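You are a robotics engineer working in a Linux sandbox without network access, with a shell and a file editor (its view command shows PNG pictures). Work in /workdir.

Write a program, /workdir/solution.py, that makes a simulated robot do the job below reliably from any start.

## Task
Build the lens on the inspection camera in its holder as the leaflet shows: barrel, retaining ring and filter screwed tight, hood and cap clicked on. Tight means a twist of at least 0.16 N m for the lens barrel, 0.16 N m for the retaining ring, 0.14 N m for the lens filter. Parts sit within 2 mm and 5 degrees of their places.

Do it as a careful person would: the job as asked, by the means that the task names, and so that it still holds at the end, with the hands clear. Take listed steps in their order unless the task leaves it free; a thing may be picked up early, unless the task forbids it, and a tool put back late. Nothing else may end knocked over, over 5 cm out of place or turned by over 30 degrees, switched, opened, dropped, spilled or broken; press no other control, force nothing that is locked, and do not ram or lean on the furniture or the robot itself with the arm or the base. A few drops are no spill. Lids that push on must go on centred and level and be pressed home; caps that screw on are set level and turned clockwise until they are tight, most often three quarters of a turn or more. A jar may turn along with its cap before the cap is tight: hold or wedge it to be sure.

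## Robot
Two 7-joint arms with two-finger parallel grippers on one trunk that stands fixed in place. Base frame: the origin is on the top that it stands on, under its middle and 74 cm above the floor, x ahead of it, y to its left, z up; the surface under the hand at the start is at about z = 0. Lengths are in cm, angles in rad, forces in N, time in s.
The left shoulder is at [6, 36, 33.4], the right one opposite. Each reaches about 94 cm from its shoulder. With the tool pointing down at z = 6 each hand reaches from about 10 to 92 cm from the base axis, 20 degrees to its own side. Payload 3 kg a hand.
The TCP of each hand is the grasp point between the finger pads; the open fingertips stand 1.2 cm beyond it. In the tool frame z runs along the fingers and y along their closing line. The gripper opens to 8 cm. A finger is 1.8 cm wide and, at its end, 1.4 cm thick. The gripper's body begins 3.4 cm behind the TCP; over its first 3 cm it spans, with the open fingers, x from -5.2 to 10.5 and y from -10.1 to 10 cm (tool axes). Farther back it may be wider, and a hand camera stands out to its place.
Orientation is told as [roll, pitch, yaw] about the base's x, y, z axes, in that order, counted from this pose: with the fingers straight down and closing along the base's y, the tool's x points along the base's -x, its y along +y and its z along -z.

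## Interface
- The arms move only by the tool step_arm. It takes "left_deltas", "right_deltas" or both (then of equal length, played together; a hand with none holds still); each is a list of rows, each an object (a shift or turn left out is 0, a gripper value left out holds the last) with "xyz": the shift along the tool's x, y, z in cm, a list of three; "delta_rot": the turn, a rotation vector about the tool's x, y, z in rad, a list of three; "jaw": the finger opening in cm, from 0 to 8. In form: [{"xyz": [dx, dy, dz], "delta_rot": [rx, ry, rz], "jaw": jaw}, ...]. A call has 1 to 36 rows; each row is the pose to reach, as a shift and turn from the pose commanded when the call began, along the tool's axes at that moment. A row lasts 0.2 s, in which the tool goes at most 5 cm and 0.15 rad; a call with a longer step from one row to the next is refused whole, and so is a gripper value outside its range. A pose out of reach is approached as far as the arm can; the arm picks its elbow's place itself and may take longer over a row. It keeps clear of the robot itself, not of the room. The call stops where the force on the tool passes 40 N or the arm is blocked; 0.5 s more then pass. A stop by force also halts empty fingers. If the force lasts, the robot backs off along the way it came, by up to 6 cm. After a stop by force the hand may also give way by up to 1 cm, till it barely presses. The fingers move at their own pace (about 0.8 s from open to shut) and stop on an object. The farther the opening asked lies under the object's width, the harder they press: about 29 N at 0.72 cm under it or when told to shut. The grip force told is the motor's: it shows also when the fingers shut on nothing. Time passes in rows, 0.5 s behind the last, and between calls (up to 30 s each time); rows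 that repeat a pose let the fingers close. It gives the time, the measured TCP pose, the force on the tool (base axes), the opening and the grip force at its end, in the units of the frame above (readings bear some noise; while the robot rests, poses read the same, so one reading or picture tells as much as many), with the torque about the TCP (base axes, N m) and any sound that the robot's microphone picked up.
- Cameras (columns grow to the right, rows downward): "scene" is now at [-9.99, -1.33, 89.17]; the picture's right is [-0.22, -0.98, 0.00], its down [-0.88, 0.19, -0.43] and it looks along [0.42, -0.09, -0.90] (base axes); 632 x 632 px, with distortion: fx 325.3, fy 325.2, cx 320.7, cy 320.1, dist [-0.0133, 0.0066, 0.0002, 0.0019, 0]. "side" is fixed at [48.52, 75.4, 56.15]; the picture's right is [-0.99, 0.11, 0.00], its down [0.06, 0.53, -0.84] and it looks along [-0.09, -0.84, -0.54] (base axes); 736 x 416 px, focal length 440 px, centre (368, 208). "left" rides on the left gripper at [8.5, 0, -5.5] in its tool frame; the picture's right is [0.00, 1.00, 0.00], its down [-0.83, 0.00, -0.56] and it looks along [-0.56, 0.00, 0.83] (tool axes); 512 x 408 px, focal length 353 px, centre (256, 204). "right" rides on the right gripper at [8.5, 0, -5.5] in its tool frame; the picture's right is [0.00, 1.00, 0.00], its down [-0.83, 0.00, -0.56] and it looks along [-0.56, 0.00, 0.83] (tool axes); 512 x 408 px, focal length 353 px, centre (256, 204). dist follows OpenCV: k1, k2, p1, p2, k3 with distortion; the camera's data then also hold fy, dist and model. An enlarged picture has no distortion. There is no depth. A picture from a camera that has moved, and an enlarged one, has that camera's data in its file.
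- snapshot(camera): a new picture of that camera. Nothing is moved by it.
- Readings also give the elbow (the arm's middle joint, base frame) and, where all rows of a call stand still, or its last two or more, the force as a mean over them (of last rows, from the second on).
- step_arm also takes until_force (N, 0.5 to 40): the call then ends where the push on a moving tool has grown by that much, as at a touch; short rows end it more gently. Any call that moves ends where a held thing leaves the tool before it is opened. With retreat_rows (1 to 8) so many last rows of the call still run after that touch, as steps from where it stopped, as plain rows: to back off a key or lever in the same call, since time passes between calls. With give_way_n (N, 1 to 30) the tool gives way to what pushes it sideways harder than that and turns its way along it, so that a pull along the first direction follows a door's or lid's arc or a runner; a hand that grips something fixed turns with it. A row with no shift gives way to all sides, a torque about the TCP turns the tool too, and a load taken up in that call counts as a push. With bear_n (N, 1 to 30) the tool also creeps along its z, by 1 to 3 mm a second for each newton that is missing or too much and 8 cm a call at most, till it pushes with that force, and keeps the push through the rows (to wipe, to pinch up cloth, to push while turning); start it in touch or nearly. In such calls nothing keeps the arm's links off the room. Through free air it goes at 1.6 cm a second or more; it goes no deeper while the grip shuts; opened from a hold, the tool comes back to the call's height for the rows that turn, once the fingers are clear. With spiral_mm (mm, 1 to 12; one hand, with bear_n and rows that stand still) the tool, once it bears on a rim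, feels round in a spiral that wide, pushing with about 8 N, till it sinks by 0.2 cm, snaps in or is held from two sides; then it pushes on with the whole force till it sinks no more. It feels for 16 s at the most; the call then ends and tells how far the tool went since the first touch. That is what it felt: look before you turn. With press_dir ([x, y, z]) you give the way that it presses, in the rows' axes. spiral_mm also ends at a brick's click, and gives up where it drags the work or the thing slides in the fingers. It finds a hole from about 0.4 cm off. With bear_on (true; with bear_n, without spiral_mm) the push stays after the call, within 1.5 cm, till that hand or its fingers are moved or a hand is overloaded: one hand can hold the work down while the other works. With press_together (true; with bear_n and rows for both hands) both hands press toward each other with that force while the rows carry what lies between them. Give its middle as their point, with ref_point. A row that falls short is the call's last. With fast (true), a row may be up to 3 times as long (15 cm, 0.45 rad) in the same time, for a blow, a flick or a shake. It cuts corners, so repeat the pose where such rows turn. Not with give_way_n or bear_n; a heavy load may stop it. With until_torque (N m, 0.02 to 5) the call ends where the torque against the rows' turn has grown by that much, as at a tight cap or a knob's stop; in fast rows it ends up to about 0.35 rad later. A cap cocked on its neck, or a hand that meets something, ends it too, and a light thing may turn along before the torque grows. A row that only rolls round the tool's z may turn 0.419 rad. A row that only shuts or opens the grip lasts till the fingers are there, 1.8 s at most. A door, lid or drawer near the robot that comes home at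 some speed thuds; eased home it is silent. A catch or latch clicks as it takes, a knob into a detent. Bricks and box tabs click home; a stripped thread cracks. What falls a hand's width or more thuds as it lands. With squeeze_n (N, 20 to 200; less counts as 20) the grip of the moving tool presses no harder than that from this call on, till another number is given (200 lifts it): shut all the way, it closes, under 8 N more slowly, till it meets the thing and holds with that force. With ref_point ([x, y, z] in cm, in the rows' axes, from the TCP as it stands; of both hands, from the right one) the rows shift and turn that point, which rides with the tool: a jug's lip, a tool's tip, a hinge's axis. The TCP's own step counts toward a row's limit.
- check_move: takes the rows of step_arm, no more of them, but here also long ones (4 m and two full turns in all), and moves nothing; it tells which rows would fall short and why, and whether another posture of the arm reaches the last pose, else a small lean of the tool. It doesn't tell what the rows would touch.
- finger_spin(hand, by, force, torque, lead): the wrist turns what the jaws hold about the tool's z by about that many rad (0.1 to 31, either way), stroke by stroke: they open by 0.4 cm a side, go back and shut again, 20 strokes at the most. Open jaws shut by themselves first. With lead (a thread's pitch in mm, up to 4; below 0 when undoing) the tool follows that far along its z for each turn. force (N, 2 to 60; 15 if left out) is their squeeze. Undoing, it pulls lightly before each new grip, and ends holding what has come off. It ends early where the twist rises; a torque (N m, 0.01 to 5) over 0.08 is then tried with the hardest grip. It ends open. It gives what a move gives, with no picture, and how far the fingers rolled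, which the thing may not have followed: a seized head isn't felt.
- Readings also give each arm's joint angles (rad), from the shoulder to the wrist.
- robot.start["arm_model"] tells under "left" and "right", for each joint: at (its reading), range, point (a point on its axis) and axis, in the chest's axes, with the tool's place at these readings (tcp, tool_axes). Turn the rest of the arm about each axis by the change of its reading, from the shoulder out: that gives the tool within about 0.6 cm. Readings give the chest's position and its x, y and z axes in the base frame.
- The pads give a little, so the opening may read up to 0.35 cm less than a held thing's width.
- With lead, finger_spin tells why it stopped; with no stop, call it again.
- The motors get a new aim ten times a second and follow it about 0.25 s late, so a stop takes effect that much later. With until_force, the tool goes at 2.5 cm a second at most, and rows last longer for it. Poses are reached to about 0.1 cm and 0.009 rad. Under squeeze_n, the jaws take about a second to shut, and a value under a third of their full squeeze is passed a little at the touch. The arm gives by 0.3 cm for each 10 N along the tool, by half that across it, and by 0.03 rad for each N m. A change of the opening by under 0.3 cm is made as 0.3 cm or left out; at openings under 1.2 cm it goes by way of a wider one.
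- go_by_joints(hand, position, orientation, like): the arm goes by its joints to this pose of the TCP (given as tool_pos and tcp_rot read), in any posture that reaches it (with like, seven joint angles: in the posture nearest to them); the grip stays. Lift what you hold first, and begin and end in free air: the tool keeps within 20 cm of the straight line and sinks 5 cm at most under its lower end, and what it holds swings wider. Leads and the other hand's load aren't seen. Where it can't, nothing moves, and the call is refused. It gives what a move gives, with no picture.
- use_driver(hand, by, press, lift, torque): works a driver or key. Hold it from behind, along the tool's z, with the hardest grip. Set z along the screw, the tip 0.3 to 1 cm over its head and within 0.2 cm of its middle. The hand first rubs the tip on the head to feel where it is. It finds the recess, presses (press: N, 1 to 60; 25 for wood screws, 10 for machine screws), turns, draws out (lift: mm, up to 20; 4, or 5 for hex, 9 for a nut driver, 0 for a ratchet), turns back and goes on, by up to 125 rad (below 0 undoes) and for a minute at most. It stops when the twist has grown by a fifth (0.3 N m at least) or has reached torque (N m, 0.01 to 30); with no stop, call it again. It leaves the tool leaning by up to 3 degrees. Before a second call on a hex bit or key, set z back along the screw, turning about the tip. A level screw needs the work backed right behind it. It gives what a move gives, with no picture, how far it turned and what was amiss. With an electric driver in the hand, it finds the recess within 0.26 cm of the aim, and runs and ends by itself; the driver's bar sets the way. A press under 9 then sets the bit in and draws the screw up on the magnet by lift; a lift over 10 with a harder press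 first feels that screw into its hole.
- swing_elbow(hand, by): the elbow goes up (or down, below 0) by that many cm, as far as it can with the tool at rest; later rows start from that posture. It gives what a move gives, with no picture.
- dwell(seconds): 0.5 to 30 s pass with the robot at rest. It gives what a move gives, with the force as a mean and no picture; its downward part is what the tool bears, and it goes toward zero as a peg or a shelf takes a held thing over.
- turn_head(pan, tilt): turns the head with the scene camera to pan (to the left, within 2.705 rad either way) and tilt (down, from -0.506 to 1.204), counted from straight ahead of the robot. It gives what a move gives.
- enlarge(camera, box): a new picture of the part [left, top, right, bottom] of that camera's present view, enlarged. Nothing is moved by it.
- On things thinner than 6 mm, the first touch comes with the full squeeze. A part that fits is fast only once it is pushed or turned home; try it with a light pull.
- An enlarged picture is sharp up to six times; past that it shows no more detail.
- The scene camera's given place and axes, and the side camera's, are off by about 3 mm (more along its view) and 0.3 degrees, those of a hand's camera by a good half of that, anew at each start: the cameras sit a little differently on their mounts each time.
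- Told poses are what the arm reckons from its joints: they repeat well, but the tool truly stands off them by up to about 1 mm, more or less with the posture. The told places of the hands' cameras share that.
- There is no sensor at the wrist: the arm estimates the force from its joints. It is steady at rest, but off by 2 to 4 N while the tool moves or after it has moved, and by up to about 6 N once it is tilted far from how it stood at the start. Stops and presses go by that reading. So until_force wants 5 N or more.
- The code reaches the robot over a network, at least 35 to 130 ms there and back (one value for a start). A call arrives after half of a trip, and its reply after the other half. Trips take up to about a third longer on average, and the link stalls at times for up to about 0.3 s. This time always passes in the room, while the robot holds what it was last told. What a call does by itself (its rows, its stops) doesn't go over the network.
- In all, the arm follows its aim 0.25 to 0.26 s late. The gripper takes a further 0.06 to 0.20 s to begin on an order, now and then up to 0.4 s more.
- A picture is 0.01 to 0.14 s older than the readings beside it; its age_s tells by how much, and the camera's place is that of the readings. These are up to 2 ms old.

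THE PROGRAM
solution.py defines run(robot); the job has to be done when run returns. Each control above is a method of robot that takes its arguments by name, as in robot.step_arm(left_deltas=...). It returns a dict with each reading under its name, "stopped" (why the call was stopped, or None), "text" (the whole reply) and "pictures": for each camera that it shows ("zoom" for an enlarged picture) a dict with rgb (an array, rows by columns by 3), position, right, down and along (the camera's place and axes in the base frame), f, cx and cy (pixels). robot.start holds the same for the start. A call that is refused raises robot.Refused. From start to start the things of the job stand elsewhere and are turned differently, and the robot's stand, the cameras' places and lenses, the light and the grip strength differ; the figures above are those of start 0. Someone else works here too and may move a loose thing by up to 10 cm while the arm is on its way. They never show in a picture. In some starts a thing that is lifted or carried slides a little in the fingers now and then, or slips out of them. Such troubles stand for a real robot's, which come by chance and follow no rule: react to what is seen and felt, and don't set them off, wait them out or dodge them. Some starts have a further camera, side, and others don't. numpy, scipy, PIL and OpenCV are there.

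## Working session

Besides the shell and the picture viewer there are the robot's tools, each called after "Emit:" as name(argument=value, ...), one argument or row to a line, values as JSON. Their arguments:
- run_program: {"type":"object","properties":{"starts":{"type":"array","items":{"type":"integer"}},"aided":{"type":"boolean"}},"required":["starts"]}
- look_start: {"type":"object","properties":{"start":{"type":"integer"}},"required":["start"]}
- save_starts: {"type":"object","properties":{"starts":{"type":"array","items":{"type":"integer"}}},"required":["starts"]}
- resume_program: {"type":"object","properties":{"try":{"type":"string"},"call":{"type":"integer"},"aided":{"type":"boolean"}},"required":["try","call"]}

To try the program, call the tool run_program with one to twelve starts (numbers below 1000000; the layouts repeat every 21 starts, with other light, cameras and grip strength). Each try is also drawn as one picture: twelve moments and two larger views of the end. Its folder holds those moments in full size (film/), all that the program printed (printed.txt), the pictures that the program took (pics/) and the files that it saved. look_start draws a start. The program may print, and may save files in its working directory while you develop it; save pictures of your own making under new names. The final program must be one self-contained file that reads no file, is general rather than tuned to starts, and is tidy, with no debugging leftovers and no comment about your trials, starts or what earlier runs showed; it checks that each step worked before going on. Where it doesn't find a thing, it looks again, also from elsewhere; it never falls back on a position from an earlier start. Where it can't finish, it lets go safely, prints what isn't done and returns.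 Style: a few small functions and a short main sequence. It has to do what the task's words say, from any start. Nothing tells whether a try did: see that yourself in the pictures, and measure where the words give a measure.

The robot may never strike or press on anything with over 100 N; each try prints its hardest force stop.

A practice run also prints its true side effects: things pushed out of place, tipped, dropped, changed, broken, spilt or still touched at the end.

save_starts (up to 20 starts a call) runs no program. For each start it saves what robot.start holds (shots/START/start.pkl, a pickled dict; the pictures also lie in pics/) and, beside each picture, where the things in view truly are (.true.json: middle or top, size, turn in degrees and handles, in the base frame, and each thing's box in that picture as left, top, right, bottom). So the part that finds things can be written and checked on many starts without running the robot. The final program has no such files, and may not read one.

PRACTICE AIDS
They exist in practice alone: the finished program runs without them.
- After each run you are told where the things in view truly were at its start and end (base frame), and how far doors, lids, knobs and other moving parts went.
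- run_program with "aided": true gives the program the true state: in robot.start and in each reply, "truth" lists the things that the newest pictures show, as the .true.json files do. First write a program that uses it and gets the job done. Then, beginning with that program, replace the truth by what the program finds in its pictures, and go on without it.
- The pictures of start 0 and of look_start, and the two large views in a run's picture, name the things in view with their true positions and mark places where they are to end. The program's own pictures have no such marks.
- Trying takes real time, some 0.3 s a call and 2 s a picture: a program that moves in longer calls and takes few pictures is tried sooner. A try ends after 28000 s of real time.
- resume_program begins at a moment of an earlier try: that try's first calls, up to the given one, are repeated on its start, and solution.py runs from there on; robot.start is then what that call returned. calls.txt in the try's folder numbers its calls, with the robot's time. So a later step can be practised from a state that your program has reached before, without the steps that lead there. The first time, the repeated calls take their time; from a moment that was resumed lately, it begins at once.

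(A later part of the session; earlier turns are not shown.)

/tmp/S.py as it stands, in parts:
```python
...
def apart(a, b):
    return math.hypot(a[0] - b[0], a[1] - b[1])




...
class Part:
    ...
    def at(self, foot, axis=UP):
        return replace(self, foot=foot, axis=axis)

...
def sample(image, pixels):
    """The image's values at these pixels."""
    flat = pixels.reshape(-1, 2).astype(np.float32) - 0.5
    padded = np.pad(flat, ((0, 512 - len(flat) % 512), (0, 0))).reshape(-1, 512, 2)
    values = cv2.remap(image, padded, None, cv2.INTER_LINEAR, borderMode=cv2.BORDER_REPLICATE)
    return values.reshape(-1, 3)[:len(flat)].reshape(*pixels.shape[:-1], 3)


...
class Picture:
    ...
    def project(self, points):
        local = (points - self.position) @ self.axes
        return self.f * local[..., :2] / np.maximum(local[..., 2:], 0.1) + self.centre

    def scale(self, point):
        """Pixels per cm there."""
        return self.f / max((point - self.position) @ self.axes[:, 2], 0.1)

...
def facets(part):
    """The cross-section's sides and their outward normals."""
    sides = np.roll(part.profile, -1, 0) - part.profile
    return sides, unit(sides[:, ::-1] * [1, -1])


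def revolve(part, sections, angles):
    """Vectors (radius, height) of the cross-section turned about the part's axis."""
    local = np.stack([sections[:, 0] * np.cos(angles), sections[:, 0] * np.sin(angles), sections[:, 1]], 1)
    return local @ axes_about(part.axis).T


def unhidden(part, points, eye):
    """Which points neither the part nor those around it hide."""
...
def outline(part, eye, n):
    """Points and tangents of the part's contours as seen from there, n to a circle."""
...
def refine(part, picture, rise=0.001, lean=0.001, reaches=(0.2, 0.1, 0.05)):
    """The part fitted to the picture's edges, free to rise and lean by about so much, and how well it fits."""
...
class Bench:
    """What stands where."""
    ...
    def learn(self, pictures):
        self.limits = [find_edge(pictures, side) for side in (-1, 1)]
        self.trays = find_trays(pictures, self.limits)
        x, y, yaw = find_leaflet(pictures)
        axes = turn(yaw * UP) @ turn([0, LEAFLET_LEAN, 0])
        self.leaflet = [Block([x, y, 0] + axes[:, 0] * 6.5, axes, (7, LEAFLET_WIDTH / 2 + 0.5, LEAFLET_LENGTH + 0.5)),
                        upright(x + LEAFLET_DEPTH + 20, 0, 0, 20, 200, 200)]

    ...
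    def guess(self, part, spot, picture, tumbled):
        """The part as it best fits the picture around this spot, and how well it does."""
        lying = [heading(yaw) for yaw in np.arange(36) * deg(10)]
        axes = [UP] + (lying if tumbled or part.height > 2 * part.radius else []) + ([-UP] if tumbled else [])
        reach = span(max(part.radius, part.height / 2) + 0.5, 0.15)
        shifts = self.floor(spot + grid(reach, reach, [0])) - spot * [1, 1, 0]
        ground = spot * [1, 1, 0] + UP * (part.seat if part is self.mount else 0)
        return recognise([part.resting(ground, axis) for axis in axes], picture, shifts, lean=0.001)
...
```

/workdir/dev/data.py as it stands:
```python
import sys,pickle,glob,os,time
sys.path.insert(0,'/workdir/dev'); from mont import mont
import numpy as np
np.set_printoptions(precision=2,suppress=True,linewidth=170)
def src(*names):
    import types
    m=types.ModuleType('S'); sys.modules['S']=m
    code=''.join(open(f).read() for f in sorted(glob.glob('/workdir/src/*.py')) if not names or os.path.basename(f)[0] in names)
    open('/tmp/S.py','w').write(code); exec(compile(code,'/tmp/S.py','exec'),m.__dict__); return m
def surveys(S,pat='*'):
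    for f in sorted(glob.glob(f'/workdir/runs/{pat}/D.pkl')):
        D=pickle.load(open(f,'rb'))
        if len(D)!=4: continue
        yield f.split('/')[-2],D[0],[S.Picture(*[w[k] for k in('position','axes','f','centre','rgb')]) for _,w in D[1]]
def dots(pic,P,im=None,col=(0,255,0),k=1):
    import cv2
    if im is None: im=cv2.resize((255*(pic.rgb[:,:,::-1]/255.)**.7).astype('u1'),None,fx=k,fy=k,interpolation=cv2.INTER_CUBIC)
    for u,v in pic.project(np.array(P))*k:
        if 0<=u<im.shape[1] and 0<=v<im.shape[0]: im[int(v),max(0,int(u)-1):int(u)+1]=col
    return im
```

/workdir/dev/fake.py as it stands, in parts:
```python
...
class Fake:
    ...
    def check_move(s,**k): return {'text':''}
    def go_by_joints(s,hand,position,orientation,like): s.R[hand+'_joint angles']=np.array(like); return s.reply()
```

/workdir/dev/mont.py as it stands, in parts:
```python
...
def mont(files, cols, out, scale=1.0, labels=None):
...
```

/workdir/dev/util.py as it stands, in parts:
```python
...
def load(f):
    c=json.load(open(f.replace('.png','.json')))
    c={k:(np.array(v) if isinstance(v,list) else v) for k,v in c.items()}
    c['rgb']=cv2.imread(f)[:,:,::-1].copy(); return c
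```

Emit:
run_program(
  starts=[2,5,0,8,1,10],
  aided=true,
)

```text
start 2: the program ran to its end; ended at 146 s after 170 calls; force stops 0; side effects: none; picture: runs/013_start2/film.png
truly, at the start (base frame, cm): rear lens cell middle [35.4, 19.1, 1.5], turned -40.0 degrees; short spacer middle [18.0, 32.8, 0.6], turned -119.0 degrees; second lens cell middle [31.0, 44.4, 1.6], turned 101.0 degrees; aperture stop middle [36.3, 32.6, 1.5], turned -73.0 degrees; third lens cell middle [29.5, 51.7, 0.7], turned 115.0 degrees; long spacer middle [50.6, 35.7, 0.9], turned 91.0 degrees; front lens cell middle [30.0, 31.6, 1.6], turned 31.0 degrees; iris ring middle [14.1, -20.8, 0.7], turned -175.0 degrees; scale ring middle [36.0, -29.9, 1.4], turned 139.0 degrees; focus ring middle [30.1, -3.6, 2.6], turned -143.0 degrees; lens barrel middle [40.6, -7.0, 3.0], turned 73.0 degrees; retaining ring middle [27.2, -12.0, 1.8], turned 178.0 degrees; lens filter middle [19.9, 6.5, 0.7], turned -123.0 degrees; lens hood middle [26.6, -31.3, 2.1], turned -84.0 degrees; dust cap middle [40.9, 8.4, 0.7], turned 107.0 degrees; leaflet middle [58.3, 1.1, 13.3], turned -96.0 degrees
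truly, at the end (base frame, cm): rear lens cell middle [35.4, 19.1, 1.5], turned -40.0 degrees; short spacer middle [18.0, 32.8, 0.6], turned -119.0 degrees; second lens cell middle [31.0, 44.4, 1.6], turned 101.0 degrees; aperture stop middle [36.3, 32.6, 1.5], turned -73.0 degrees; third lens cell middle [29.5, 51.7, 0.7], turned 115.0 degrees; long spacer middle [50.6, 35.7, 0.9], turned 91.0 degrees; front lens cell middle [30.0, 31.6, 1.6], turned 31.0 degrees; iris ring middle [14.1, -20.8, 0.7], turned -175.0 degrees; scale ring middle [36.0, -29.9, 1.4], turned 139.0 degrees; focus ring middle [30.1, -3.6, 2.6], turned -143.0 degrees; lens barrel middle [40.6, -7.0, 3.0], turned 73.0 degrees; retaining ring middle [27.2, -12.0, 1.8], turned 178.0 degrees; lens filter middle [19.9, 6.5, 0.7], turned -123.0 degrees; lens hood middle [26.6, -31.3, 2.1], turned -84.0 degrees; dust cap middle [40.9, 8.4, 0.7], turned 107.0 degrees; kit tray middle [32.0, 31.2, 0.9], turned -90.0 degrees
[0.066, -0.377, 0.003, 2.367, 0.0, 1.155, -0.005]
[0.127, -0.379, -0.052, 2.37, -0.019, 1.154, 0.016]
34

start 5: the program ran to its end; ended at 146 s after 162 calls; force stops 0; side effects: none; picture: runs/013_start5/film.png
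truly, at the start (base frame, cm): rear lens cell middle [30.3, 27.6, 1.5], turned 150.0 degrees; short spacer middle [47.7, 39.4, 0.6], turned -151.0 degrees; second lens cell middle [36.2, 54.5, 0.8], turned 100.0 degrees; aperture stop middle [38.2, 4.6, 0.7], turned 177.0 degrees; third lens cell middle [21.1, 26.0, 1.5], turned -73.0 degrees; long spacer middle [22.7, 44.7, 1.7], turned 66.0 degrees; front lens cell middle [40.1, 25.1, 0.8], turned -158.0 degrees; iris ring middle [31.8, -20.8, 1.5], turned -64.0 degrees; scale ring middle [14.0, -11.8, 0.6], turned 174.0 degrees; focus ring middle [31.7, -8.0, 2.6], turned 93.0 degrees; lens barrel middle [35.3, -39.6, 2.2], turned -13.0 degrees; retaining ring middle [11.1, 12.7, 1.0], turned 115.0 degrees; lens filter middle [22.7, -4.6, 1.5], turned 31.0 degrees; lens hood middle [44.9, -24.3, 1.3], turned 94.0 degrees; dust cap middle [10.5, 21.3, 0.7], turned -79.0 degrees; leaflet middle [54.6, 8.0, 13.3], turned -92.0 degrees
truly, at the end (base frame, cm): rear lens cell middle [30.3, 27.6, 1.5], turned 150.0 degrees; short spacer middle [47.7, 39.4, 0.6], turned -151.0 degrees; second lens cell middle [36.2, 54.5, 0.8], turned 100.0 degrees; aperture stop middle [38.2, 4.6, 0.7], turned 177.0 degrees; third lens cell middle [21.1, 26.0, 1.5], turned -73.0 degrees; long spacer middle [22.7, 44.7, 1.7], turned 66.0 degrees; front lens cell middle [40.1, 25.1, 0.8], turned -158.0 degrees; iris ring middle [31.8, -20.8, 1.5], turned -64.0 degrees; scale ring middle [14.0, -11.8, 0.6], turned 174.0 degrees; focus ring middle [31.7, -8.0, 2.6], turned 93.0 degrees; lens barrel middle [35.3, -39.6, 2.2], turned -13.0 degrees; retaining ring middle [11.1, 12.7, 1.0], turned 115.0 degrees; lens filter middle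 [22.7, -4.6, 1.5], turned 31.0 degrees; lens hood middle [44.9, -24.3, 1.3], turned 94.0 degrees; dust cap middle [10.5, 21.3, 0.7], turned -79.0 degrees; leaflet middle [54.6, 8.0, 13.3], turned -92.0 degrees
[0.082, -0.38, -0.012, 2.368, -0.005, 1.155, 0.007]
[0.124, -0.38, -0.049, 2.37, -0.017, 1.155, 0.016]
36

start 0: the program ran to its end; ended at 153 s after 158 calls; force stops 0; side effects: none; picture: runs/013_start0/film.png
truly, at the start (base frame, cm): rear lens cell middle [48.9, 31.8, 0.7], turned 146.0 degrees; short spacer middle [45.3, -12.6, 0.6], turned -172.0 degrees; second lens cell middle [9.9, -10.2, 0.8], turned -55.0 degrees; aperture stop middle [38.8, -8.2, 0.7], turned -129.0 degrees; third lens cell middle [19.1, -12.1, 0.7], turned -47.0 degrees; long spacer middle [13.6, 6.1, 0.9], turned 151.0 degrees; front lens cell middle [28.0, 22.9, 1.6], turned 147.0 degrees; iris ring middle [18.1, -42.0, 0.7], turned -3.0 degrees; scale ring middle [25.5, -50.3, 1.4], turned -52.0 degrees; focus ring middle [39.0, -23.7, 2.6], turned 153.0 degrees; lens barrel middle [36.6, -46.7, 3.0], turned -155.0 degrees; retaining ring middle [17.7, -22.2, 1.0], turned -25.0 degrees; lens filter middle [29.7, -58.9, 0.7], turned -177.0 degrees; lens hood middle [48.9, -39.8, 1.3], turned 0.0 degrees; dust cap middle [32.4, 4.8, 1.5], turned 18.0 degrees; kit tray middle [32.0, -37.3, 0.9], turned -90.0 degrees
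truly, at the end (base frame, cm): rear lens cell middle [48.9, 31.8, 0.7], turned 146.0 degrees; short spacer middle [45.3, -12.6, 0.6], turned -172.0 degrees; second lens cell middle [9.9, -10.2, 0.8], turned -55.0 degrees; aperture stop middle [38.8, -8.2, 0.7], turned -129.0 degrees; third lens cell middle [19.1, -12.1, 0.7], turned -47.0 degrees; long spacer middle [13.6, 6.1, 0.9], turned 151.0 degrees; front lens cell middle [28.0, 22.9, 1.6], turned 147.0 degrees; iris ring middle [18.1, -42.0, 0.7], turned -3.0 degrees; scale ring middle [25.5, -50.3, 1.4], turned -52.0 degrees; focus ring middle [39.0, -23.7, 2.6], turned 153.0 degrees; lens barrel middle [36.6, -46.7, 3.0], turned -155.0 degrees; retaining ring middle [17.7, -22.2, 1.0], turned -25.0 degrees; lens filter middle [29.7, -58.9, 0.7], turned -177.0 degrees; lens hood middle [48.9, -39.8, 1.3], turned 0.0 degrees; dust cap middle [32.4, 4.8, 1.5], turned 18.0 degrees; leaflet middle [60.5, -11.2, 13.3], turned -92.0 degrees
[0.089, -0.382, -0.019, 2.37, -0.01, 1.155, 0.012]
[0.124, -0.382, -0.049, 2.37, -0.023, 1.154, 0.017]
30

start 8: the program ran to its end; ended at 145 s after 164 calls; force stops 0; side effects: none; picture: runs/013_start8/film.png
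truly, at the start (base frame, cm): rear lens cell middle [48.5, 10.7, 0.7], turned 26.0 degrees; short spacer middle [9.6, 2.1, 0.6], turned 16.0 degrees; second lens cell middle [28.9, 4.3, 1.6], turned 25.0 degrees; aperture stop middle [34.7, 34.6, 0.7], turned 60.0 degrees; third lens cell middle [9.4, 14.1, 0.7], turned 44.0 degrees; long spacer middle [36.3, 16.3, 1.7], turned -67.0 degrees; front lens cell middle [24.5, 13.1, 1.6], turned 75.0 degrees; iris ring middle [31.3, -34.7, 1.5], turned 35.0 degrees; scale ring middle [31.3, -52.7, 1.4], turned -87.0 degrees; focus ring middle [40.5, -46.7, 2.6], turned -42.0 degrees; lens barrel middle [14.7, -47.5, 2.2], turned 90.0 degrees; retaining ring middle [20.2, -10.0, 1.0], turned 85.0 degrees; lens filter middle [33.2, -43.6, 1.5], turned -87.0 degrees; lens hood middle [40.9, -31.7, 2.1], turned -136.0 degrees; dust cap middle [36.2, 0.4, 1.5], turned -90.0 degrees; kit tray middle [34.8, -40.7, 0.9], turned -87.0 degrees
truly, at the end (base frame, cm): rear lens cell middle [48.5, 10.7, 0.7], turned 26.0 degrees; short spacer middle [9.6, 2.1, 0.6], turned 16.0 degrees; second lens cell middle [28.9, 4.3, 1.6], turned 25.0 degrees; aperture stop middle [34.7, 34.6, 0.7], turned 60.0 degrees; third lens cell middle [9.4, 14.1, 0.7], turned 44.0 degrees; long spacer middle [36.3, 16.3, 1.7], turned -67.0 degrees; front lens cell middle [24.5, 13.1, 1.6], turned 75.0 degrees; iris ring middle [31.3, -34.7, 1.5], turned 35.0 degrees; scale ring middle [31.3, -52.7, 1.4], turned -87.0 degrees; focus ring middle [40.5, -46.7, 2.6], turned -42.0 degrees; lens barrel middle [14.7, -47.5, 2.2], turned 90.0 degrees; retaining ring middle [20.2, -10.0, 1.0], turned 85.0 degrees; lens filter middle [33.2, -43.6,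 1.5], turned -87.0 degrees; lens hood middle [40.9, -31.7, 2.1], turned -136.0 degrees; dust cap middle [36.2, 0.4, 1.5], turned -90.0 degrees; leaflet middle [60.1, -16.5, 13.3], turned -91.0 degrees
[0.101, -0.384, -0.026, 2.372, -0.009, 1.152, 0.003]
[0.126, -0.377, -0.051, 2.367, -0.023, 1.155, 0.017]
32

start 1: the program ran to its end; ended at 141 s after 161 calls; force stops 0; side effects: none; picture: runs/013_start1/film.png
truly, at the start (base frame, cm): rear lens cell middle [47.2, 43.5, 0.7], turned -98.0 degrees; short spacer middle [34.3, 26.7, 1.4], turned -107.0 degrees; second lens cell middle [44.4, 10.9, 0.8], turned 51.0 degrees; aperture stop middle [18.5, 10.9, 0.7], turned 115.0 degrees; third lens cell middle [45.1, 24.8, 0.7], turned 1.0 degrees; long spacer middle [38.7, 41.2, 1.7], turned -7.0 degrees; front lens cell middle [12.2, 15.7, 0.8], turned -103.0 degrees; iris ring middle [29.0, -16.6, 1.5], turned -77.0 degrees; scale ring middle [26.0, -40.4, 0.6], turned -179.0 degrees; focus ring middle [43.0, 2.7, 1.8], turned -24.0 degrees; lens barrel middle [8.2, -22.1, 2.2], turned 33.0 degrees; retaining ring middle [29.1, -27.0, 1.8], turned 75.0 degrees; lens filter middle [16.5, -24.0, 0.7], turned -8.0 degrees; lens hood middle [37.7, -10.4, 2.1], turned -30.0 degrees; dust cap middle [27.3, 38.9, 1.5], turned 163.0 degrees; kit tray middle [32.0, 31.2, 0.9], turned -90.0 degrees
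truly, at the end (base frame, cm): rear lens cell middle [47.2, 43.5, 0.7], turned -98.0 degrees; short spacer middle [34.3, 26.7, 1.4], turned -107.0 degrees; second lens cell middle [44.4, 10.9, 0.8], turned 51.0 degrees; aperture stop middle [18.5, 10.9, 0.7], turned 115.0 degrees; third lens cell middle [45.1, 24.8, 0.7], turned 1.0 degrees; long spacer middle [38.7, 41.2, 1.7], turned -7.0 degrees; front lens cell middle [12.2, 15.7, 0.8], turned -103.0 degrees; iris ring middle [29.0, -16.6, 1.5], turned -77.0 degrees; scale ring middle [26.0, -40.4, 0.6], turned -179.0 degrees; focus ring middle [43.0, 2.7, 1.8], turned -24.0 degrees; lens barrel middle [8.2, -22.1, 2.2], turned 33.0 degrees; retaining ring middle [29.1, -27.0, 1.8], turned 75.0 degrees; lens filter middle [16.5, -24.0, 0.7], turned -8.0 degrees; lens hood middle [37.7, -10.4, 2.1], turned -30.0 degrees; dust cap middle [27.3, 38.9, 1.5], turned 163.0 degrees; kit tray middle [32.0, 31.2, 0.9], turned -90.0 degrees
[0.065, -0.382, 0.003, 2.37, 0.002, 1.154, 0.003]
[0.124, -0.384, -0.049, 2.374, -0.023, 1.15, 0.019]
32

start 10: the program ran to its end; ended at 148 s after 162 calls; force stops 0; side effects: none; picture: runs/013_start10/film.png
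truly, at the start (base frame, cm): rear lens cell middle [32.2, 7.5, 1.5], turned -15.0 degrees; short spacer middle [26.2, 11.8, 1.4], turned -128.0 degrees; second lens cell middle [24.8, 25.3, 1.6], turned -122.0 degrees; aperture stop middle [5.8, 23.2, 0.7], turned 26.0 degrees; third lens cell middle [39.3, -5.6, 0.7], turned 148.0 degrees; long spacer middle [29.6, 18.2, 1.7], turned 116.0 degrees; front lens cell middle [19.6, 14.3, 0.8], turned -59.0 degrees; iris ring middle [18.1, -3.8, 0.7], turned 146.0 degrees; scale ring middle [37.3, -21.9, 1.4], turned 69.0 degrees; focus ring middle [36.6, -14.5, 2.6], turned 2.0 degrees; lens barrel middle [20.6, -48.3, 2.2], turned 22.0 degrees; retaining ring middle [25.7, -23.1, 1.8], turned 173.0 degrees; lens filter middle [28.9, -37.5, 1.5], turned -141.0 degrees; lens hood middle [16.2, -12.4, 1.3], turned -15.0 degrees; dust cap middle [48.5, 33.4, 0.7], turned -2.0 degrees; leaflet middle [55.1, 0.2, 13.3], turned -92.0 degrees
truly, at the end (base frame, cm): rear lens cell middle [32.2, 7.5, 1.5], turned -15.0 degrees; short spacer middle [26.2, 11.8, 1.4], turned -128.0 degrees; second lens cell middle [24.8, 25.3, 1.6], turned -122.0 degrees; aperture stop middle [5.8, 23.2, 0.7], turned 26.0 degrees; third lens cell middle [39.3, -5.6, 0.7], turned 148.0 degrees; long spacer middle [29.6, 18.2, 1.7], turned 116.0 degrees; front lens cell middle [19.6, 14.3, 0.8], turned -59.0 degrees; iris ring middle [18.1, -3.8, 0.7], turned 146.0 degrees; scale ring middle [37.3, -21.9, 1.4], turned 69.0 degrees; focus ring middle [36.6, -14.5, 2.6], turned 2.0 degrees; lens barrel middle [20.6, -48.3, 2.2], turned 22.0 degrees; retaining ring middle [25.7, -23.1, 1.8], turned 173.0 degrees; lens filter middle [28.9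, -37.5, 1.5], turned -141.0 degrees; lens hood middle [16.2, -12.4, 1.3], turned -15.0 degrees; dust cap middle [48.5, 33.4, 0.7], turned -2.0 degrees; kit tray middle [32.0, -27.3, 0.9], turned -90.0 degrees
[0.086, -0.38, -0.014, 2.368, -0.007, 1.155, 0.012]
[0.126, -0.38, -0.051, 2.37, -0.021, 1.155, 0.023]
35
```

```bash
cd /workdir && cat > dev/t7.py <<'EOF'
from fake import *
S=src(); S.log=print
pat=sys.argv[1]
for f in sorted(glob.glob(f'runs/{pat}/D.pkl')):
    T,W,Z,_=pickle.load(open(f,'rb')); b=S.Bench()
    b.learn([S.Picture(**w) for _,w in W]); t=time.time()
    Zs=[(s,S.Picture(**z)) for _,s,z in Z]
    res=[]
    for s,pic in Zs:
        for part in [b.mount]+b.parts:
            g,sc=b.guess(part,s,pic,False)
            if sc>0.1: res.append((sc,part.name,g,s))
    print(f,len(Zs),round(time.time()-t,1),b.limits)
    for part in [b.mount]+b.parts:
        rs=sorted([r for r in res if r[1]==part.name],key=lambda r:-r[0])
        tr=np.array(T[part.name]['middle']) if part.name in T else None
        def who(g):
            d,n=min((S.apart(g.middle,t['middle']),n) for n,t in T.items() if 'middle' in t)
            return n[:10] if d<3 else '-'
        good=[r for r in rs if tr is not None and np.linalg.norm(r[2].middle-tr)<0.8]
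        bad=[r for r in rs if not any(r is q for q in good)]
        print(f'  {part.name:17s}',f'{good[0][0]:.2f} {good[0][2].middle-tr}' if good else '  MISSING', ' | ',[(round(r[0],2),who(r[2])) for r in bad[:3]], bad[0][2].middle if tr is None and bad else '')
EOF
python3 dev/t7.py '013_start[02]'
```

```text
runs/013_start0/D.pkl 30 28.0 [np.float64(-73.3), np.float64(46.05)]Traceback (most recent call last):
  File "/workdir/dev/t7.py", line 22, in <module>
    print(f'  {part.name:17s}',f'{good[0][0]:.2f} {good[0][2].middle-tr}' if good else '  MISSING', ' | ',[(round(r[0],2),who(r[2])) for r in bad[:3]], bad[0][2].middle if tr is None and bad else '')
                                                                                                                          ~~~^^^^^^
  File "/workdir/dev/t7.py", line 18, in who
    d,n=min((S.apart(g.middle,t['middle']),n) for n,t in T.items() if 'middle' in t)
        ~~~^^^^^^^^^^^^^^^^^^^^^^^^^^^^^^^^^^^^^^^^^^^^^^^^^^^^^^^^^^^^^^^^^^^^^^^^^
ValueError: min() iterable argument is empty
```

```bash
cd /workdir && python3 -c "
import pickle
T,W,Z,_=pickle.load(open('runs/013_start0/D.pkl','rb'))
for k in list(T)[:2]: print(T[k])
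print(T.keys(), Z[0][2]['rgb'].shape)
"; head -c 600 dev/t3.py
```

```text
{'name': 'rear lens cell', 'centre': [48.9, 31.8, 0.7], 'size': [3.4, 3.4, 1.4], 'yaw': 146.0, 'tilt': 0, 'foot_top_z': [0.0, 1.4]}
{'name': 'short spacer', 'centre': [45.3, -12.6, 0.6], 'size': [3.4, 3.4, 1.2], 'yaw': -172.0, 'tilt': 0, 'foot_top_z': [0.0, 1.2]}
dict_keys(['rear lens cell', 'short spacer', 'second lens cell', 'aperture stop', 'third lens cell', 'long spacer', 'front lens cell', 'iris ring', 'scale ring', 'focus ring', 'lens barrel', 'retaining ring', 'lens filter', 'lens hood', 'dust cap', 'kit tray']) (408, 512, 3)
from data import *
import cv2
S=src(*'abcd'); ims=[]
for name,T,W in surveys(S):
    t0=time.time(); lim=[S.find_edge(W,s) for s in(-1,1)]; t1=time.time(); L=S.find_leaflet(W); t2=time.time(); tr=S.find_trays(W,lim); t3=time.time(); sp=S.find_spots(W)
    l=T.get('leaflet'); 
    if l: y=np.radians(l['yaw']+90); lt=np.r_[np.array(l['centre'][:2])-9.65*S.heading(y)[:2],y]
    print(name,np.array(lim),np.diff(lim),'leaf',L,L-lt if l else '',[np.r_[t.middle[:2],np.array(t.half[:2])*2] for t in tr],len(sp),np.diff([t0,t1,t2,t3,time.time()]))
    if len(ims)<6 and name[:3]=='011':
        p=W[-1]; 
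```

```bash
cd /workdir && sed -i "s/\['middle'\]/['centre']/g; s/'middle' in t/'centre' in t/" dev/t7.py && python3 dev/t7.py '013_start[025]'
```

```text
runs/013_start0/D.pkl 30 28.5 [np.float64(-73.3), np.float64(46.05)]
  camera's mount      MISSING  |  [(np.float64(0.57), '-'), (np.float64(0.34), 'long space'), (np.float64(0.2), 'lens filte')] [ 30.95 -12.66   4.9 ]
  rear lens cell    0.42 [-0.18  0.03 -0.  ]  |  [] 
  short spacer      0.42 [ 0.11  0.15 -0.  ]  |  [(np.float64(0.24), 'dust cap'), (np.float64(0.24), 'retaining '), (np.float64(0.14), 'dust cap')] 
  second lens cell  0.60 [ 0.16  0.05 -0.  ]  |  [] 
  aperture stop     0.47 [ 0.11  0.12 -0.05]  |  [(np.float64(0.4), 'lens hood'), (np.float64(0.36), 'front lens'), (np.float64(0.27), 'rear lens ')] 
  third lens cell   0.54 [ 0.09  0.09 -0.  ]  |  [] 
  long spacer       0.62 [ 0.12  0.04 -0.  ]  |  [(np.float64(0.23), '-'), (np.float64(0.12), '-'), (np.float64(0.11), 'iris ring')] 
  front lens cell   0.51 [-0.15  0.04 -0.  ]  |  [] 
  lens barrel       0.29 [0.03 0.43 0.2 ]  |  [(np.float64(0.18), '-'), (np.float64(0.12), 'iris ring'), (np.float64(0.12), '-')] 
  iris ring         0.74 [ 0.11  0.16 -0.  ]  |  [(np.float64(0.43), 'lens hood'), (np.float64(0.41), 'focus ring'), (np.float64(0.35), 'focus ring')] 
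  scale ring        0.74 [ 0.1   0.19 -0.  ]  |  [(np.float64(0.29), 'lens filte'), (np.float64(0.25), 'second len'), (np.float64(0.21), 'long space')] 
  focus ring        0.76 [ 0.2   0.15 -0.  ]  |  [(np.float64(0.37), 'lens hood'), (np.float64(0.32), 'iris ring'), (np.float64(0.25), 'aperture s')] 
  retaining ring    0.40 [0.18 0.19 0.  ]  |  [(np.float64(0.16), 'dust cap')] 
  lens filter       0.46 [ 0.1   0.09 -0.  ]  |  [(np.float64(0.11), 'scale ring')] 
  lens hood         0.57 [ 0.13  0.09 -0.  ]  |  [(np.float64(0.34), 'focus ring'), (np.float64(0.34), 'focus ring'), (np.float64(0.34), 'focus ring')] 
  dust cap          0.81 [-0.15  0.06 -0.05]  |  [] 
runs/013_start2/D.pkl 34 31.4 [np.float64(-53.3), np.float64(66.05)]
  camera's mount      MISSING  |  [(np.float64(0.55), '-'), (np.float64(0.38), '-'), (np.float64(0.19), '-')] [30.96  6.98  4.9 ]
  rear lens cell    0.62 [ 0.08  0.19 -0.  ]  |  [] 
  short spacer      0.56 [ 0.19  0.07 -0.  ]  |  [(np.float64(0.19), 'dust cap'), (np.float64(0.18), 'retaining ')] 
  second lens cell  0.62 [ 0.11  0.13 -0.  ]  |  [] 
  aperture stop     0.28 [ 0.15 -0.19 -0.05]  |  [(np.float64(0.51), 'rear lens '), (np.float64(0.43), '-'), (np.float64(0.34), 'third lens')] 
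  third lens cell   0.63 [ 0.11  0.05 -0.  ]  |  [] 
  long spacer       0.25 [-0.17 -0.1   0.  ]  |  [(np.float64(0.25), '-'), (np.float64(0.22), '-'), (np.float64(0.21), '-')] 
  front lens cell   0.59 [ 0.14  0.14 -0.  ]  |  [] 
  lens barrel       0.29 [ 0.34 -0.29  0.2 ]  |  [(np.float64(0.15), '-'), (np.float64(0.14), 'third lens'), (np.float64(0.11), '-')] 
  iris ring         0.75 [ 0.13 -0.11  0.  ]  |  [(np.float64(0.38), 'lens hood'), (np.float64(0.35), 'lens hood'), (np.float64(0.33), 'lens barre')] 
  scale ring        0.49 [ 0.11 -0.2   0.  ]  |  [(np.float64(0.42), 'lens filte'), (np.float64(0.24), '-'), (np.float64(0.18), 'long space')] 
  focus ring        0.75 [ 0.13 -0.13  0.  ]  |  [(np.float64(0.32), 'lens barre'), (np.float64(0.28), 'iris ring'), (np.float64(0.28), 'iris ring')] 
  retaining ring    0.67 [ 0.16 -0.12  0.  ]  |  [(np.float64(0.17), 'dust cap')] 
  lens filter       0.61 [ 0.15 -0.17 -0.  ]  |  [] 
  lens hood         0.71 [ 0.12 -0.16 -0.  ]  |  [(np.float64(0.31), 'lens barre'), (np.float64(0.12), 'lens barre'), (np.float64(0.11), '-')] 
  dust cap          0.58 [ 0.15 -0.15 -0.05]  |  [(np.float64(0.12), 'retaining ')] 
runs/013_start5/D.pkl 36 33.8 [np.float64(-53.3), np.float64(66.05)]
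  camera's mount      MISSING  |  [(np.float64(0.47), '-'), (np.float64(0.44), '-'), (np.float64(0.13), 'scale ring')] [26.01  7.43  4.9 ]
  rear lens cell    0.36 [ 0.12  0.16 -0.  ]  |  [] 
  short spacer      0.23 [ 0.07  0.24 -0.  ]  |  [(np.float64(0.22), 'retaining '), (np.float64(0.14), 'dust cap')] 
  second lens cell  0.23 [ 0.02  0.23 -0.  ]  |  [] 
  aperture stop     0.37 [ 0.08  0.09 -0.05]  |  [(np.float64(0.48), 'front lens'), (np.float64(0.44), 'second len'), (np.float64(0.36), 'rear lens ')] 
  third lens cell   0.42 [ 0.11  0.16 -0.  ]  |  [] 
  long spacer       0.23 [-0.45 -0.   -0.  ]  |  [(np.float64(0.21), 'lens filte'), (np.float64(0.16), '-'), (np.float64(0.15), '-')] 
  front lens cell   0.23 [ 0.12  0.23 -0.  ]  |  [] 
  lens barrel       0.23 [ 0.37 -0.04  0.2 ]  |  [] 
  iris ring         0.55 [ 0.18 -0.09  0.  ]  |  [(np.float64(0.28), 'focus ring'), (np.float64(0.26), 'lens hood'), (np.float64(0.23), '-')] 
  scale ring        0.40 [0.11 0.   0.  ]  |  [(np.float64(0.37), 'lens filte'), (np.float64(0.18), '-'), (np.float64(0.15), '-')] 
  focus ring        0.61 [0.17 0.04 0.  ]  |  [(np.float64(0.32), 'lens hood'), (np.float64(0.21), 'lens barre'), (np.float64(0.19), 'lens barre')] 
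  retaining ring    0.37 [ 0.11  0.01 -0.  ]  |  [(np.float64(0.1), 'dust cap')] 
  lens filter       0.11 [-0.04  0.23  0.  ]  |  [] 
  lens hood         0.57 [ 0.19 -0.08  0.  ]  |  [(np.float64(0.35), 'focus ring'), (np.float64(0.21), 'lens barre'), (np.float64(0.19), 'short spac')] 
  dust cap          0.68 [ 0.27  0.12 -0.05]  |  [] 
```

```bash
cd /workdir && cat dev/mont.py && cat > dev/t8.py <<'EOF'
from fake import *
import cv2
S=src()
rows=[]
for f in sorted(glob.glob(f'runs/{sys.argv[1]}/D.pkl')):
    T,W,Z,_=pickle.load(open(f,'rb')); row=[]
    for part in S.PARTS:
        c=np.array(T[part.name]['centre']); s,z=min(((s,z) for _,s,z in Z),key=lambda q:S.apart(q[0],c)); p=S.Picture(**z)
        u,v=p.project(c); h=p.scale(c)*(5 if 'barrel' in part.name else 3.3)
        M=np.array([[60/h,0,60-u*60/h],[0,60/h,60-v*60/h]])
        im=cv2.warpAffine(p.rgb[:,:,::-1],M,(120,120),flags=cv2.INTER_CUBIC); row.append(im)
    rows.append(np.hstack(row))
cv2.imwrite('out/a.png',np.vstack(rows))
EOF
python3 dev/t8.py '01[23]_start*'
```

```text
import sys, cv2, numpy as np
def mont(files, cols, out, scale=1.0, labels=None):
    ims=[cv2.imread(f) if isinstance(f,str) else f for f in files]
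    ims=[cv2.resize(i,None,fx=scale,fy=scale,interpolation=cv2.INTER_AREA if scale<1 else cv2.INTER_CUBIC) for i in ims]
    h=max(i.shape[0] for i in ims); w=max(i.shape[1] for i in ims)
    rows=(len(ims)+cols-1)//cols
    M=np.zeros((rows*h,cols*w,3),np.uint8)
    for k,i in enumerate(ims):
        r,c=divmod(k,cols); M[r*h:r*h+i.shape[0],c*w:c*w+i.shape[1]]=i
        if labels: cv2.putText(M,str(labels[k]),(c*w+4,r*h+16),0,0.5,(0,255,255),1,cv2.LINE_AA)
    cv2.imwrite(out,M)
if __name__=='__main__':
    mont(sys.argv[4:],int(sys.argv[1]),sys.argv[3],float(sys.argv[2]),[f.split('/')[-1] for f in sys.argv[4:]])
```

View /workdir/out/a.png

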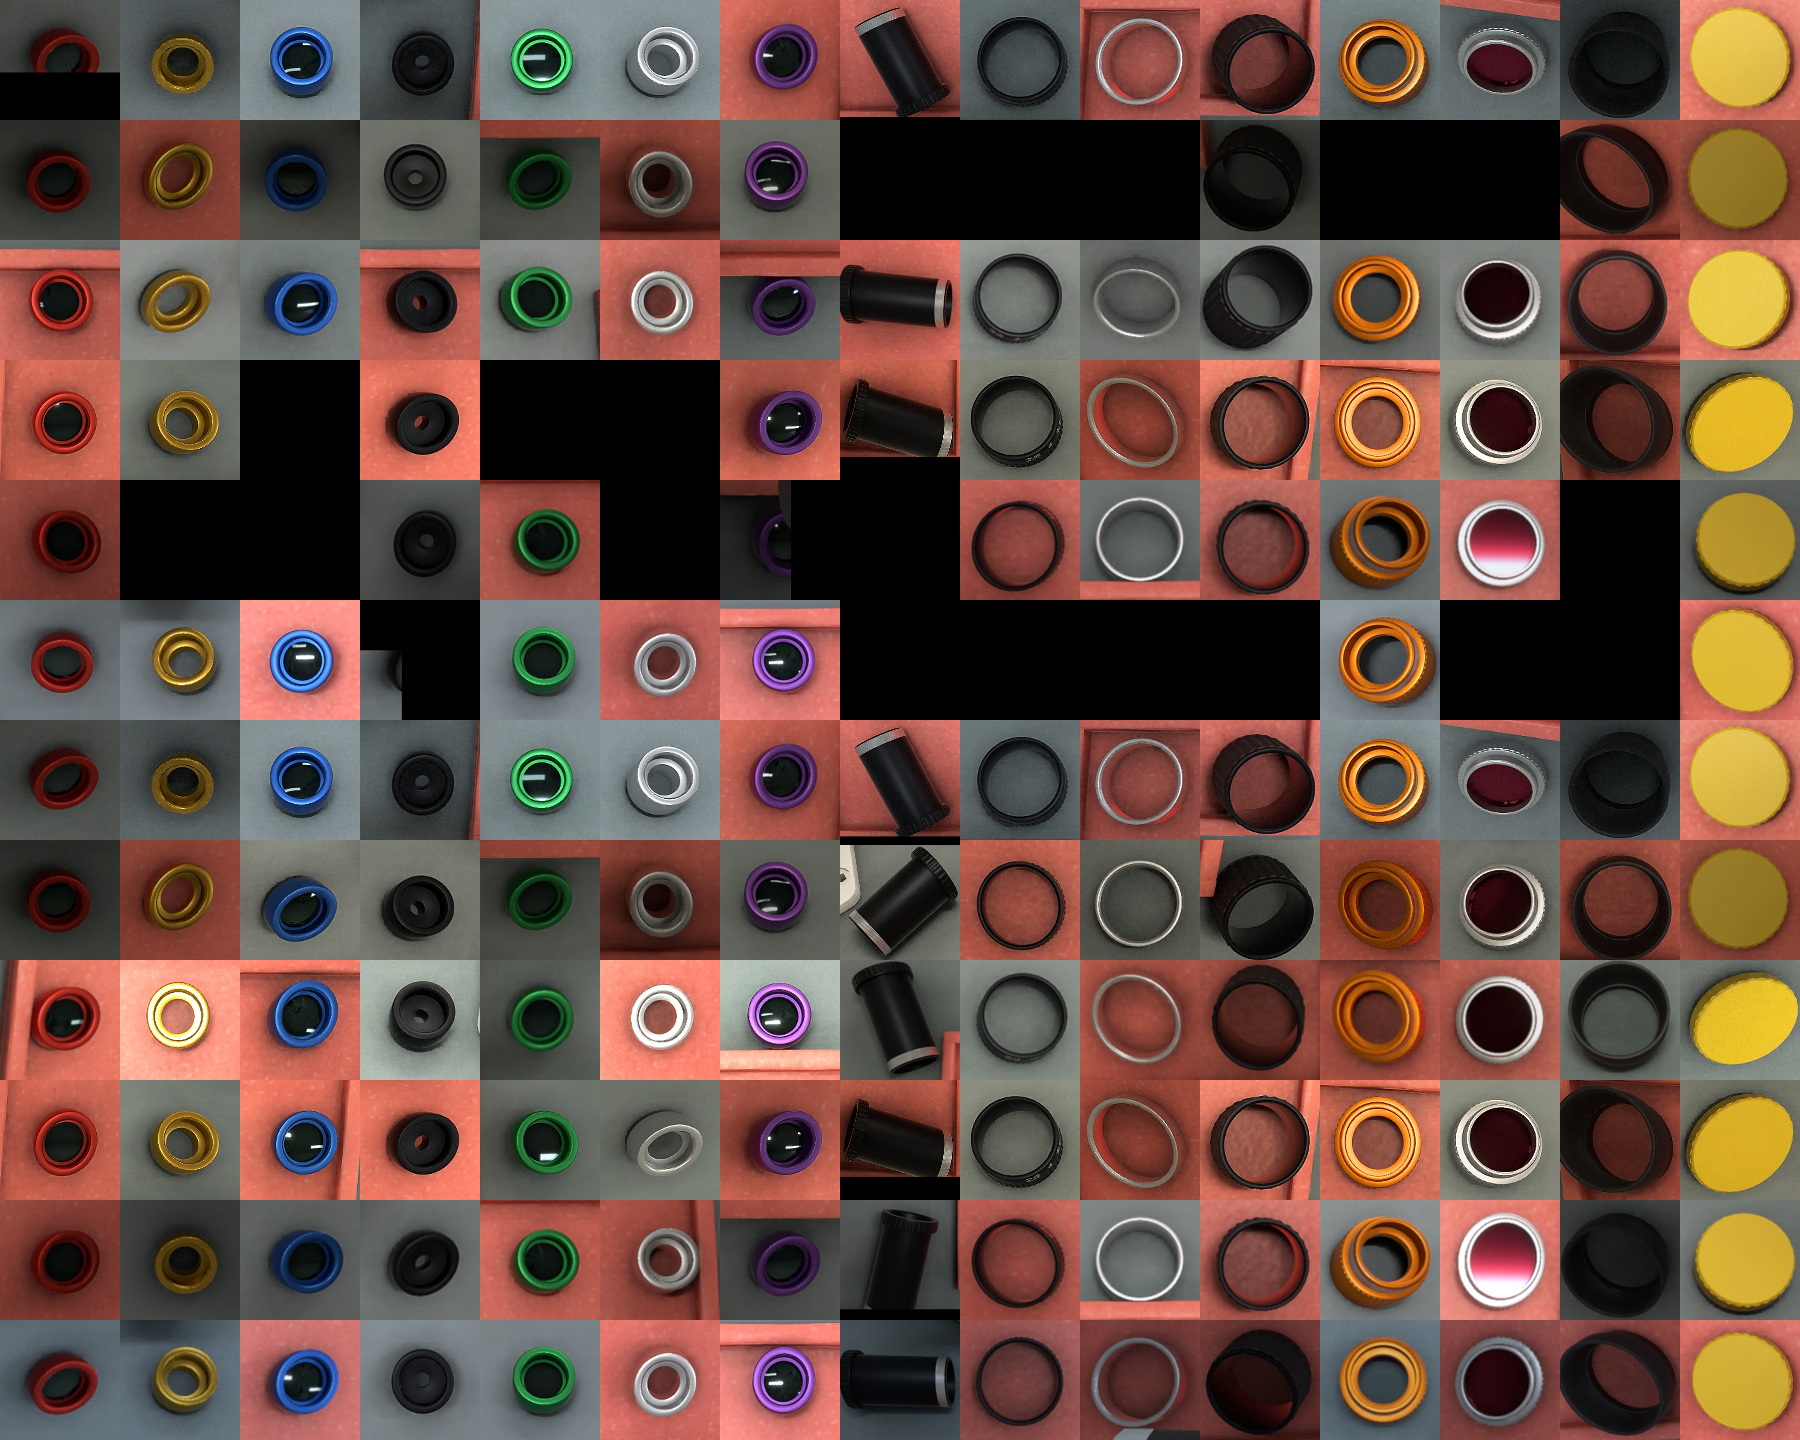

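```bash
cd /workdir && cat > dev/t9.py <<'EOF'
from fake import *
import cv2,math
S=src()
cols={p.name:[] for p in S.PARTS}; fits={p.name:[] for p in S.PARTS}; sets={p.name:[] for p in S.PARTS}
for f in sorted(glob.glob(f'runs/01[23]_*/D.pkl')):
    T,W,Z,_=pickle.load(open(f,'rb'))
    for part in S.PARTS:
        t=T[part.name]; c=np.array(t['centre']); s,z=min(((s,z) for _,s,z in Z),key=lambda q:S.apart(q[0],c)); p=S.Picture(**z)
        if S.apart(s,c)>4: continue
        if 'barrel' in part.name: continue
        g=part.at(np.r_[c[:2],t['foot_top_z'][0]])
        g,fit=S.refine(g,p,reaches=(.3,.2,.1,.05)); fits[part.name].append(fit); sets[part.name].append((g,p))
        sides, normals = S.facets(g)
        skin = np.array([(*(corner + side * k), *normal) for corner, side, normal in zip(g.profile, sides, normals) for k in np.linspace(0, 1, round(np.linalg.norm(side) / 0.2) + 2)[1:-1]])
        skin, angles = np.repeat(skin, 16, 0), np.tile(np.arange(16) * math.tau / 16, len(skin))
        up = S.revolve(g, skin[:, 2:], angles)[:, 2] > 0.85
        P=g.foot + S.revolve(g, skin[up, :2], angles[up]); P=P[S.unhidden(g,P,p.position)]
        cols[part.name].append(np.exp(np.median(S.sample(p.tones,p.project(P)),0))-25)
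pickle.dump({k:[(g.foot,{q:getattr(p,q) for q in('position','axes','f','centre','rgb')}) for g,p in v] for k,v in sets.items()},open('dev/zooms.pkl','wb'))
for k,v in cols.items():
    if v:
        v=np.array(v); v=v[np.argsort(v.sum(1))]; print(k,' '.join(str(tuple(int(x) for x in r)) for r in v)); print('    ',np.array(fits[k]))
EOF
python3 dev/t9.py
```

```text
rear lens cell (64, 10, 6) (68, 12, 7) (75, 14, 10) (77, 14, 10) (82, 17, 12) (102, 27, 25) (117, 28, 24) (136, 37, 31) (147, 37, 27) (156, 39, 30) (163, 42, 32)
     [0.64 0.44 0.63 0.46 0.57 0.47 0.62 0.56 0.62 0.41 0.45]
short spacer (79, 57, 15) (89, 56, 18) (91, 59, 19) (99, 77, 21) (112, 86, 25) (114, 97, 39) (138, 100, 26) (127, 104, 37) (143, 104, 28) (148, 111, 35) (254, 253, 203)
     [0.6  0.38 0.22 0.58 0.6  0.52 0.36 0.56 0.59 0.25 0.47]
second lens cell (14, 33, 60) (16, 38, 74) (20, 42, 78) (43, 88, 158) (46, 93, 166) (43, 90, 174) (41, 91, 183) (63, 103, 166) (48, 103, 195) (49, 104, 196)
     [0.59 0.59 0.65 0.47 0.6  0.36 0.6  0.63 0.5  0.41]
aperture stop (12, 12, 13) (16, 16, 17) (15, 17, 18) (17, 18, 20) (23, 22, 21) (24, 25, 26) (29, 30, 30) (30, 30, 30) (30, 30, 34) (38, 36, 36) (50, 50, 50)
     [0.53 0.34 0.49 0.55 0.28 0.48 0.24 0.41 0.53 0.38 0.55]
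third lens cell (14, 49, 22) (15, 51, 22) (27, 89, 39) (28, 93, 43) (35, 109, 52) (36, 117, 54) (40, 111, 57) (42, 135, 69) (46, 143, 74) (70, 198, 110) (75, 214, 120)
     [0.67 0.38 0.31 0.42 0.65 0.68 0.34 0.54 0.65 0.43 0.64]
long spacer (79, 76, 69) (85, 83, 75) (131, 120, 116) (132, 132, 119) (148, 149, 153) (161, 162, 166) (173, 173, 168) (180, 185, 188) (181, 187, 189) (252, 252, 251)
     [0.59 0.56 0.38 0.46 0.62 0.55 0.54 0.32 0.33 0.47]
front lens cell (51, 26, 60) (67, 37, 72) (67, 43, 72) (67, 36, 83) (83, 45, 101) (88, 48, 106) (90, 50, 108) (96, 54, 114) (120, 68, 151) (127, 72, 160) (209, 125, 241)
     [0.65 0.24 0.58 0.71 0.51 0.64 0.27 0.6  0.71 0.32 0.51]
iris ring (21, 15, 16) (23, 23, 27) (26, 25, 23) (24, 26, 28) (29, 28, 26) (27, 29, 32) (38, 39, 39) (49, 47, 49) (82, 39, 37) (116, 58, 49)
     [0.71 0.58 0.75 0.31 0.74 0.35 0.6  0.75 0.57 0.53]
scale ring (81, 82, 75) (92, 98, 102) (116, 110, 95) (119, 112, 97) (124, 120, 113) (130, 124, 113) (138, 141, 140) (155, 159, 157) (184, 184, 185) (196, 196, 198)
     [0.76 0.41 0.63 0.35 0.76 0.39 0.42 0.6  0.39 0.57]
focus ring (7, 8, 9) (10, 10, 9) (18, 16, 15) (21, 19, 17) (23, 23, 25) (24, 24, 27) (31, 28, 30) (35, 29, 30) (39, 38, 39) (49, 47, 44) (51, 49, 46)
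     [0.75 0.31 0.52 0.78 0.31 0.73 0.34 0.65 0.77 0.61 0.58]
retaining ring (120, 53, 6) (166, 80, 8) (166, 87, 15) (161, 88, 23) (175, 103, 22) (198, 105, 22) (214, 120, 21) (201, 125, 44) (234, 133, 22) (252, 157, 57) (249, 158, 63)
     [0.45 0.38 0.75 0.43 0.34 0.48 0.27 0.42 0.75 0.46 0.4 ]
lens filter (103, 103, 95) (103, 111, 116) (119, 123, 121) (125, 129, 128) (178, 173, 167) (181, 175, 166) (204, 191, 196) (211, 202, 187) (218, 209, 191) (250, 245, 247)
     [0.51 0.47 0.68 0.33 0.49 0.48 0.72 0.66 0.5  0.61]
lens hood (16, 16, 16) (27, 21, 18) (25, 25, 25) (29, 26, 23) (26, 28, 27) (38, 24, 20) (34, 30, 26) (35, 32, 27) (37, 30, 32) (55, 38, 37)
     [0.58 0.34 0.35 0.73 0.57 0.4  0.29 0.72 0.33 0.46]
dust cap (146, 118, 37) (147, 118, 37) (180, 147, 42) (216, 174, 34) (207, 172, 51) (213, 175, 52) (231, 186, 38) (224, 186, 54) (233, 195, 41) (222, 187, 72) (230, 194, 76) (235, 202, 75)
     [0.84 0.68 0.83 0.68 0.25 0.39 0.84 0.85 0.53 0.66 0.23 0.36]
```

```bash
cd /workdir && cat > dev/t10.py <<'EOF'
from fake import *
import cv2,math
S=src()
Z=pickle.load(open('dev/zooms.pkl','rb')); ims=[]; lab=[]
for name in sys.argv[1:]:
    part=[p for p in S.PARTS if p.name==name][0]
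    for foot,z in Z[name][-6:]:
        p=S.Picture(**z); g,fit=S.refine(part.at(foot),p)
        P,Tn=S.outline(g,p.position,60); im=dots(p,P,k=2); u,v=(p.project(g.middle)*2).astype(int)
        im=np.pad(im,((150,150),(150,150),(0,0)))[v:v+300,u:u+300]; ims.append(im); lab.append(f'{fit:.2f} s{p.scale(g.middle):.0f}')
mont(ims,6,'out/a.png',1,lab)
EOF
python3 dev/t10.py "dust cap" "short spacer" "aperture stop" "lens hood"
```

```text
(no output)
```

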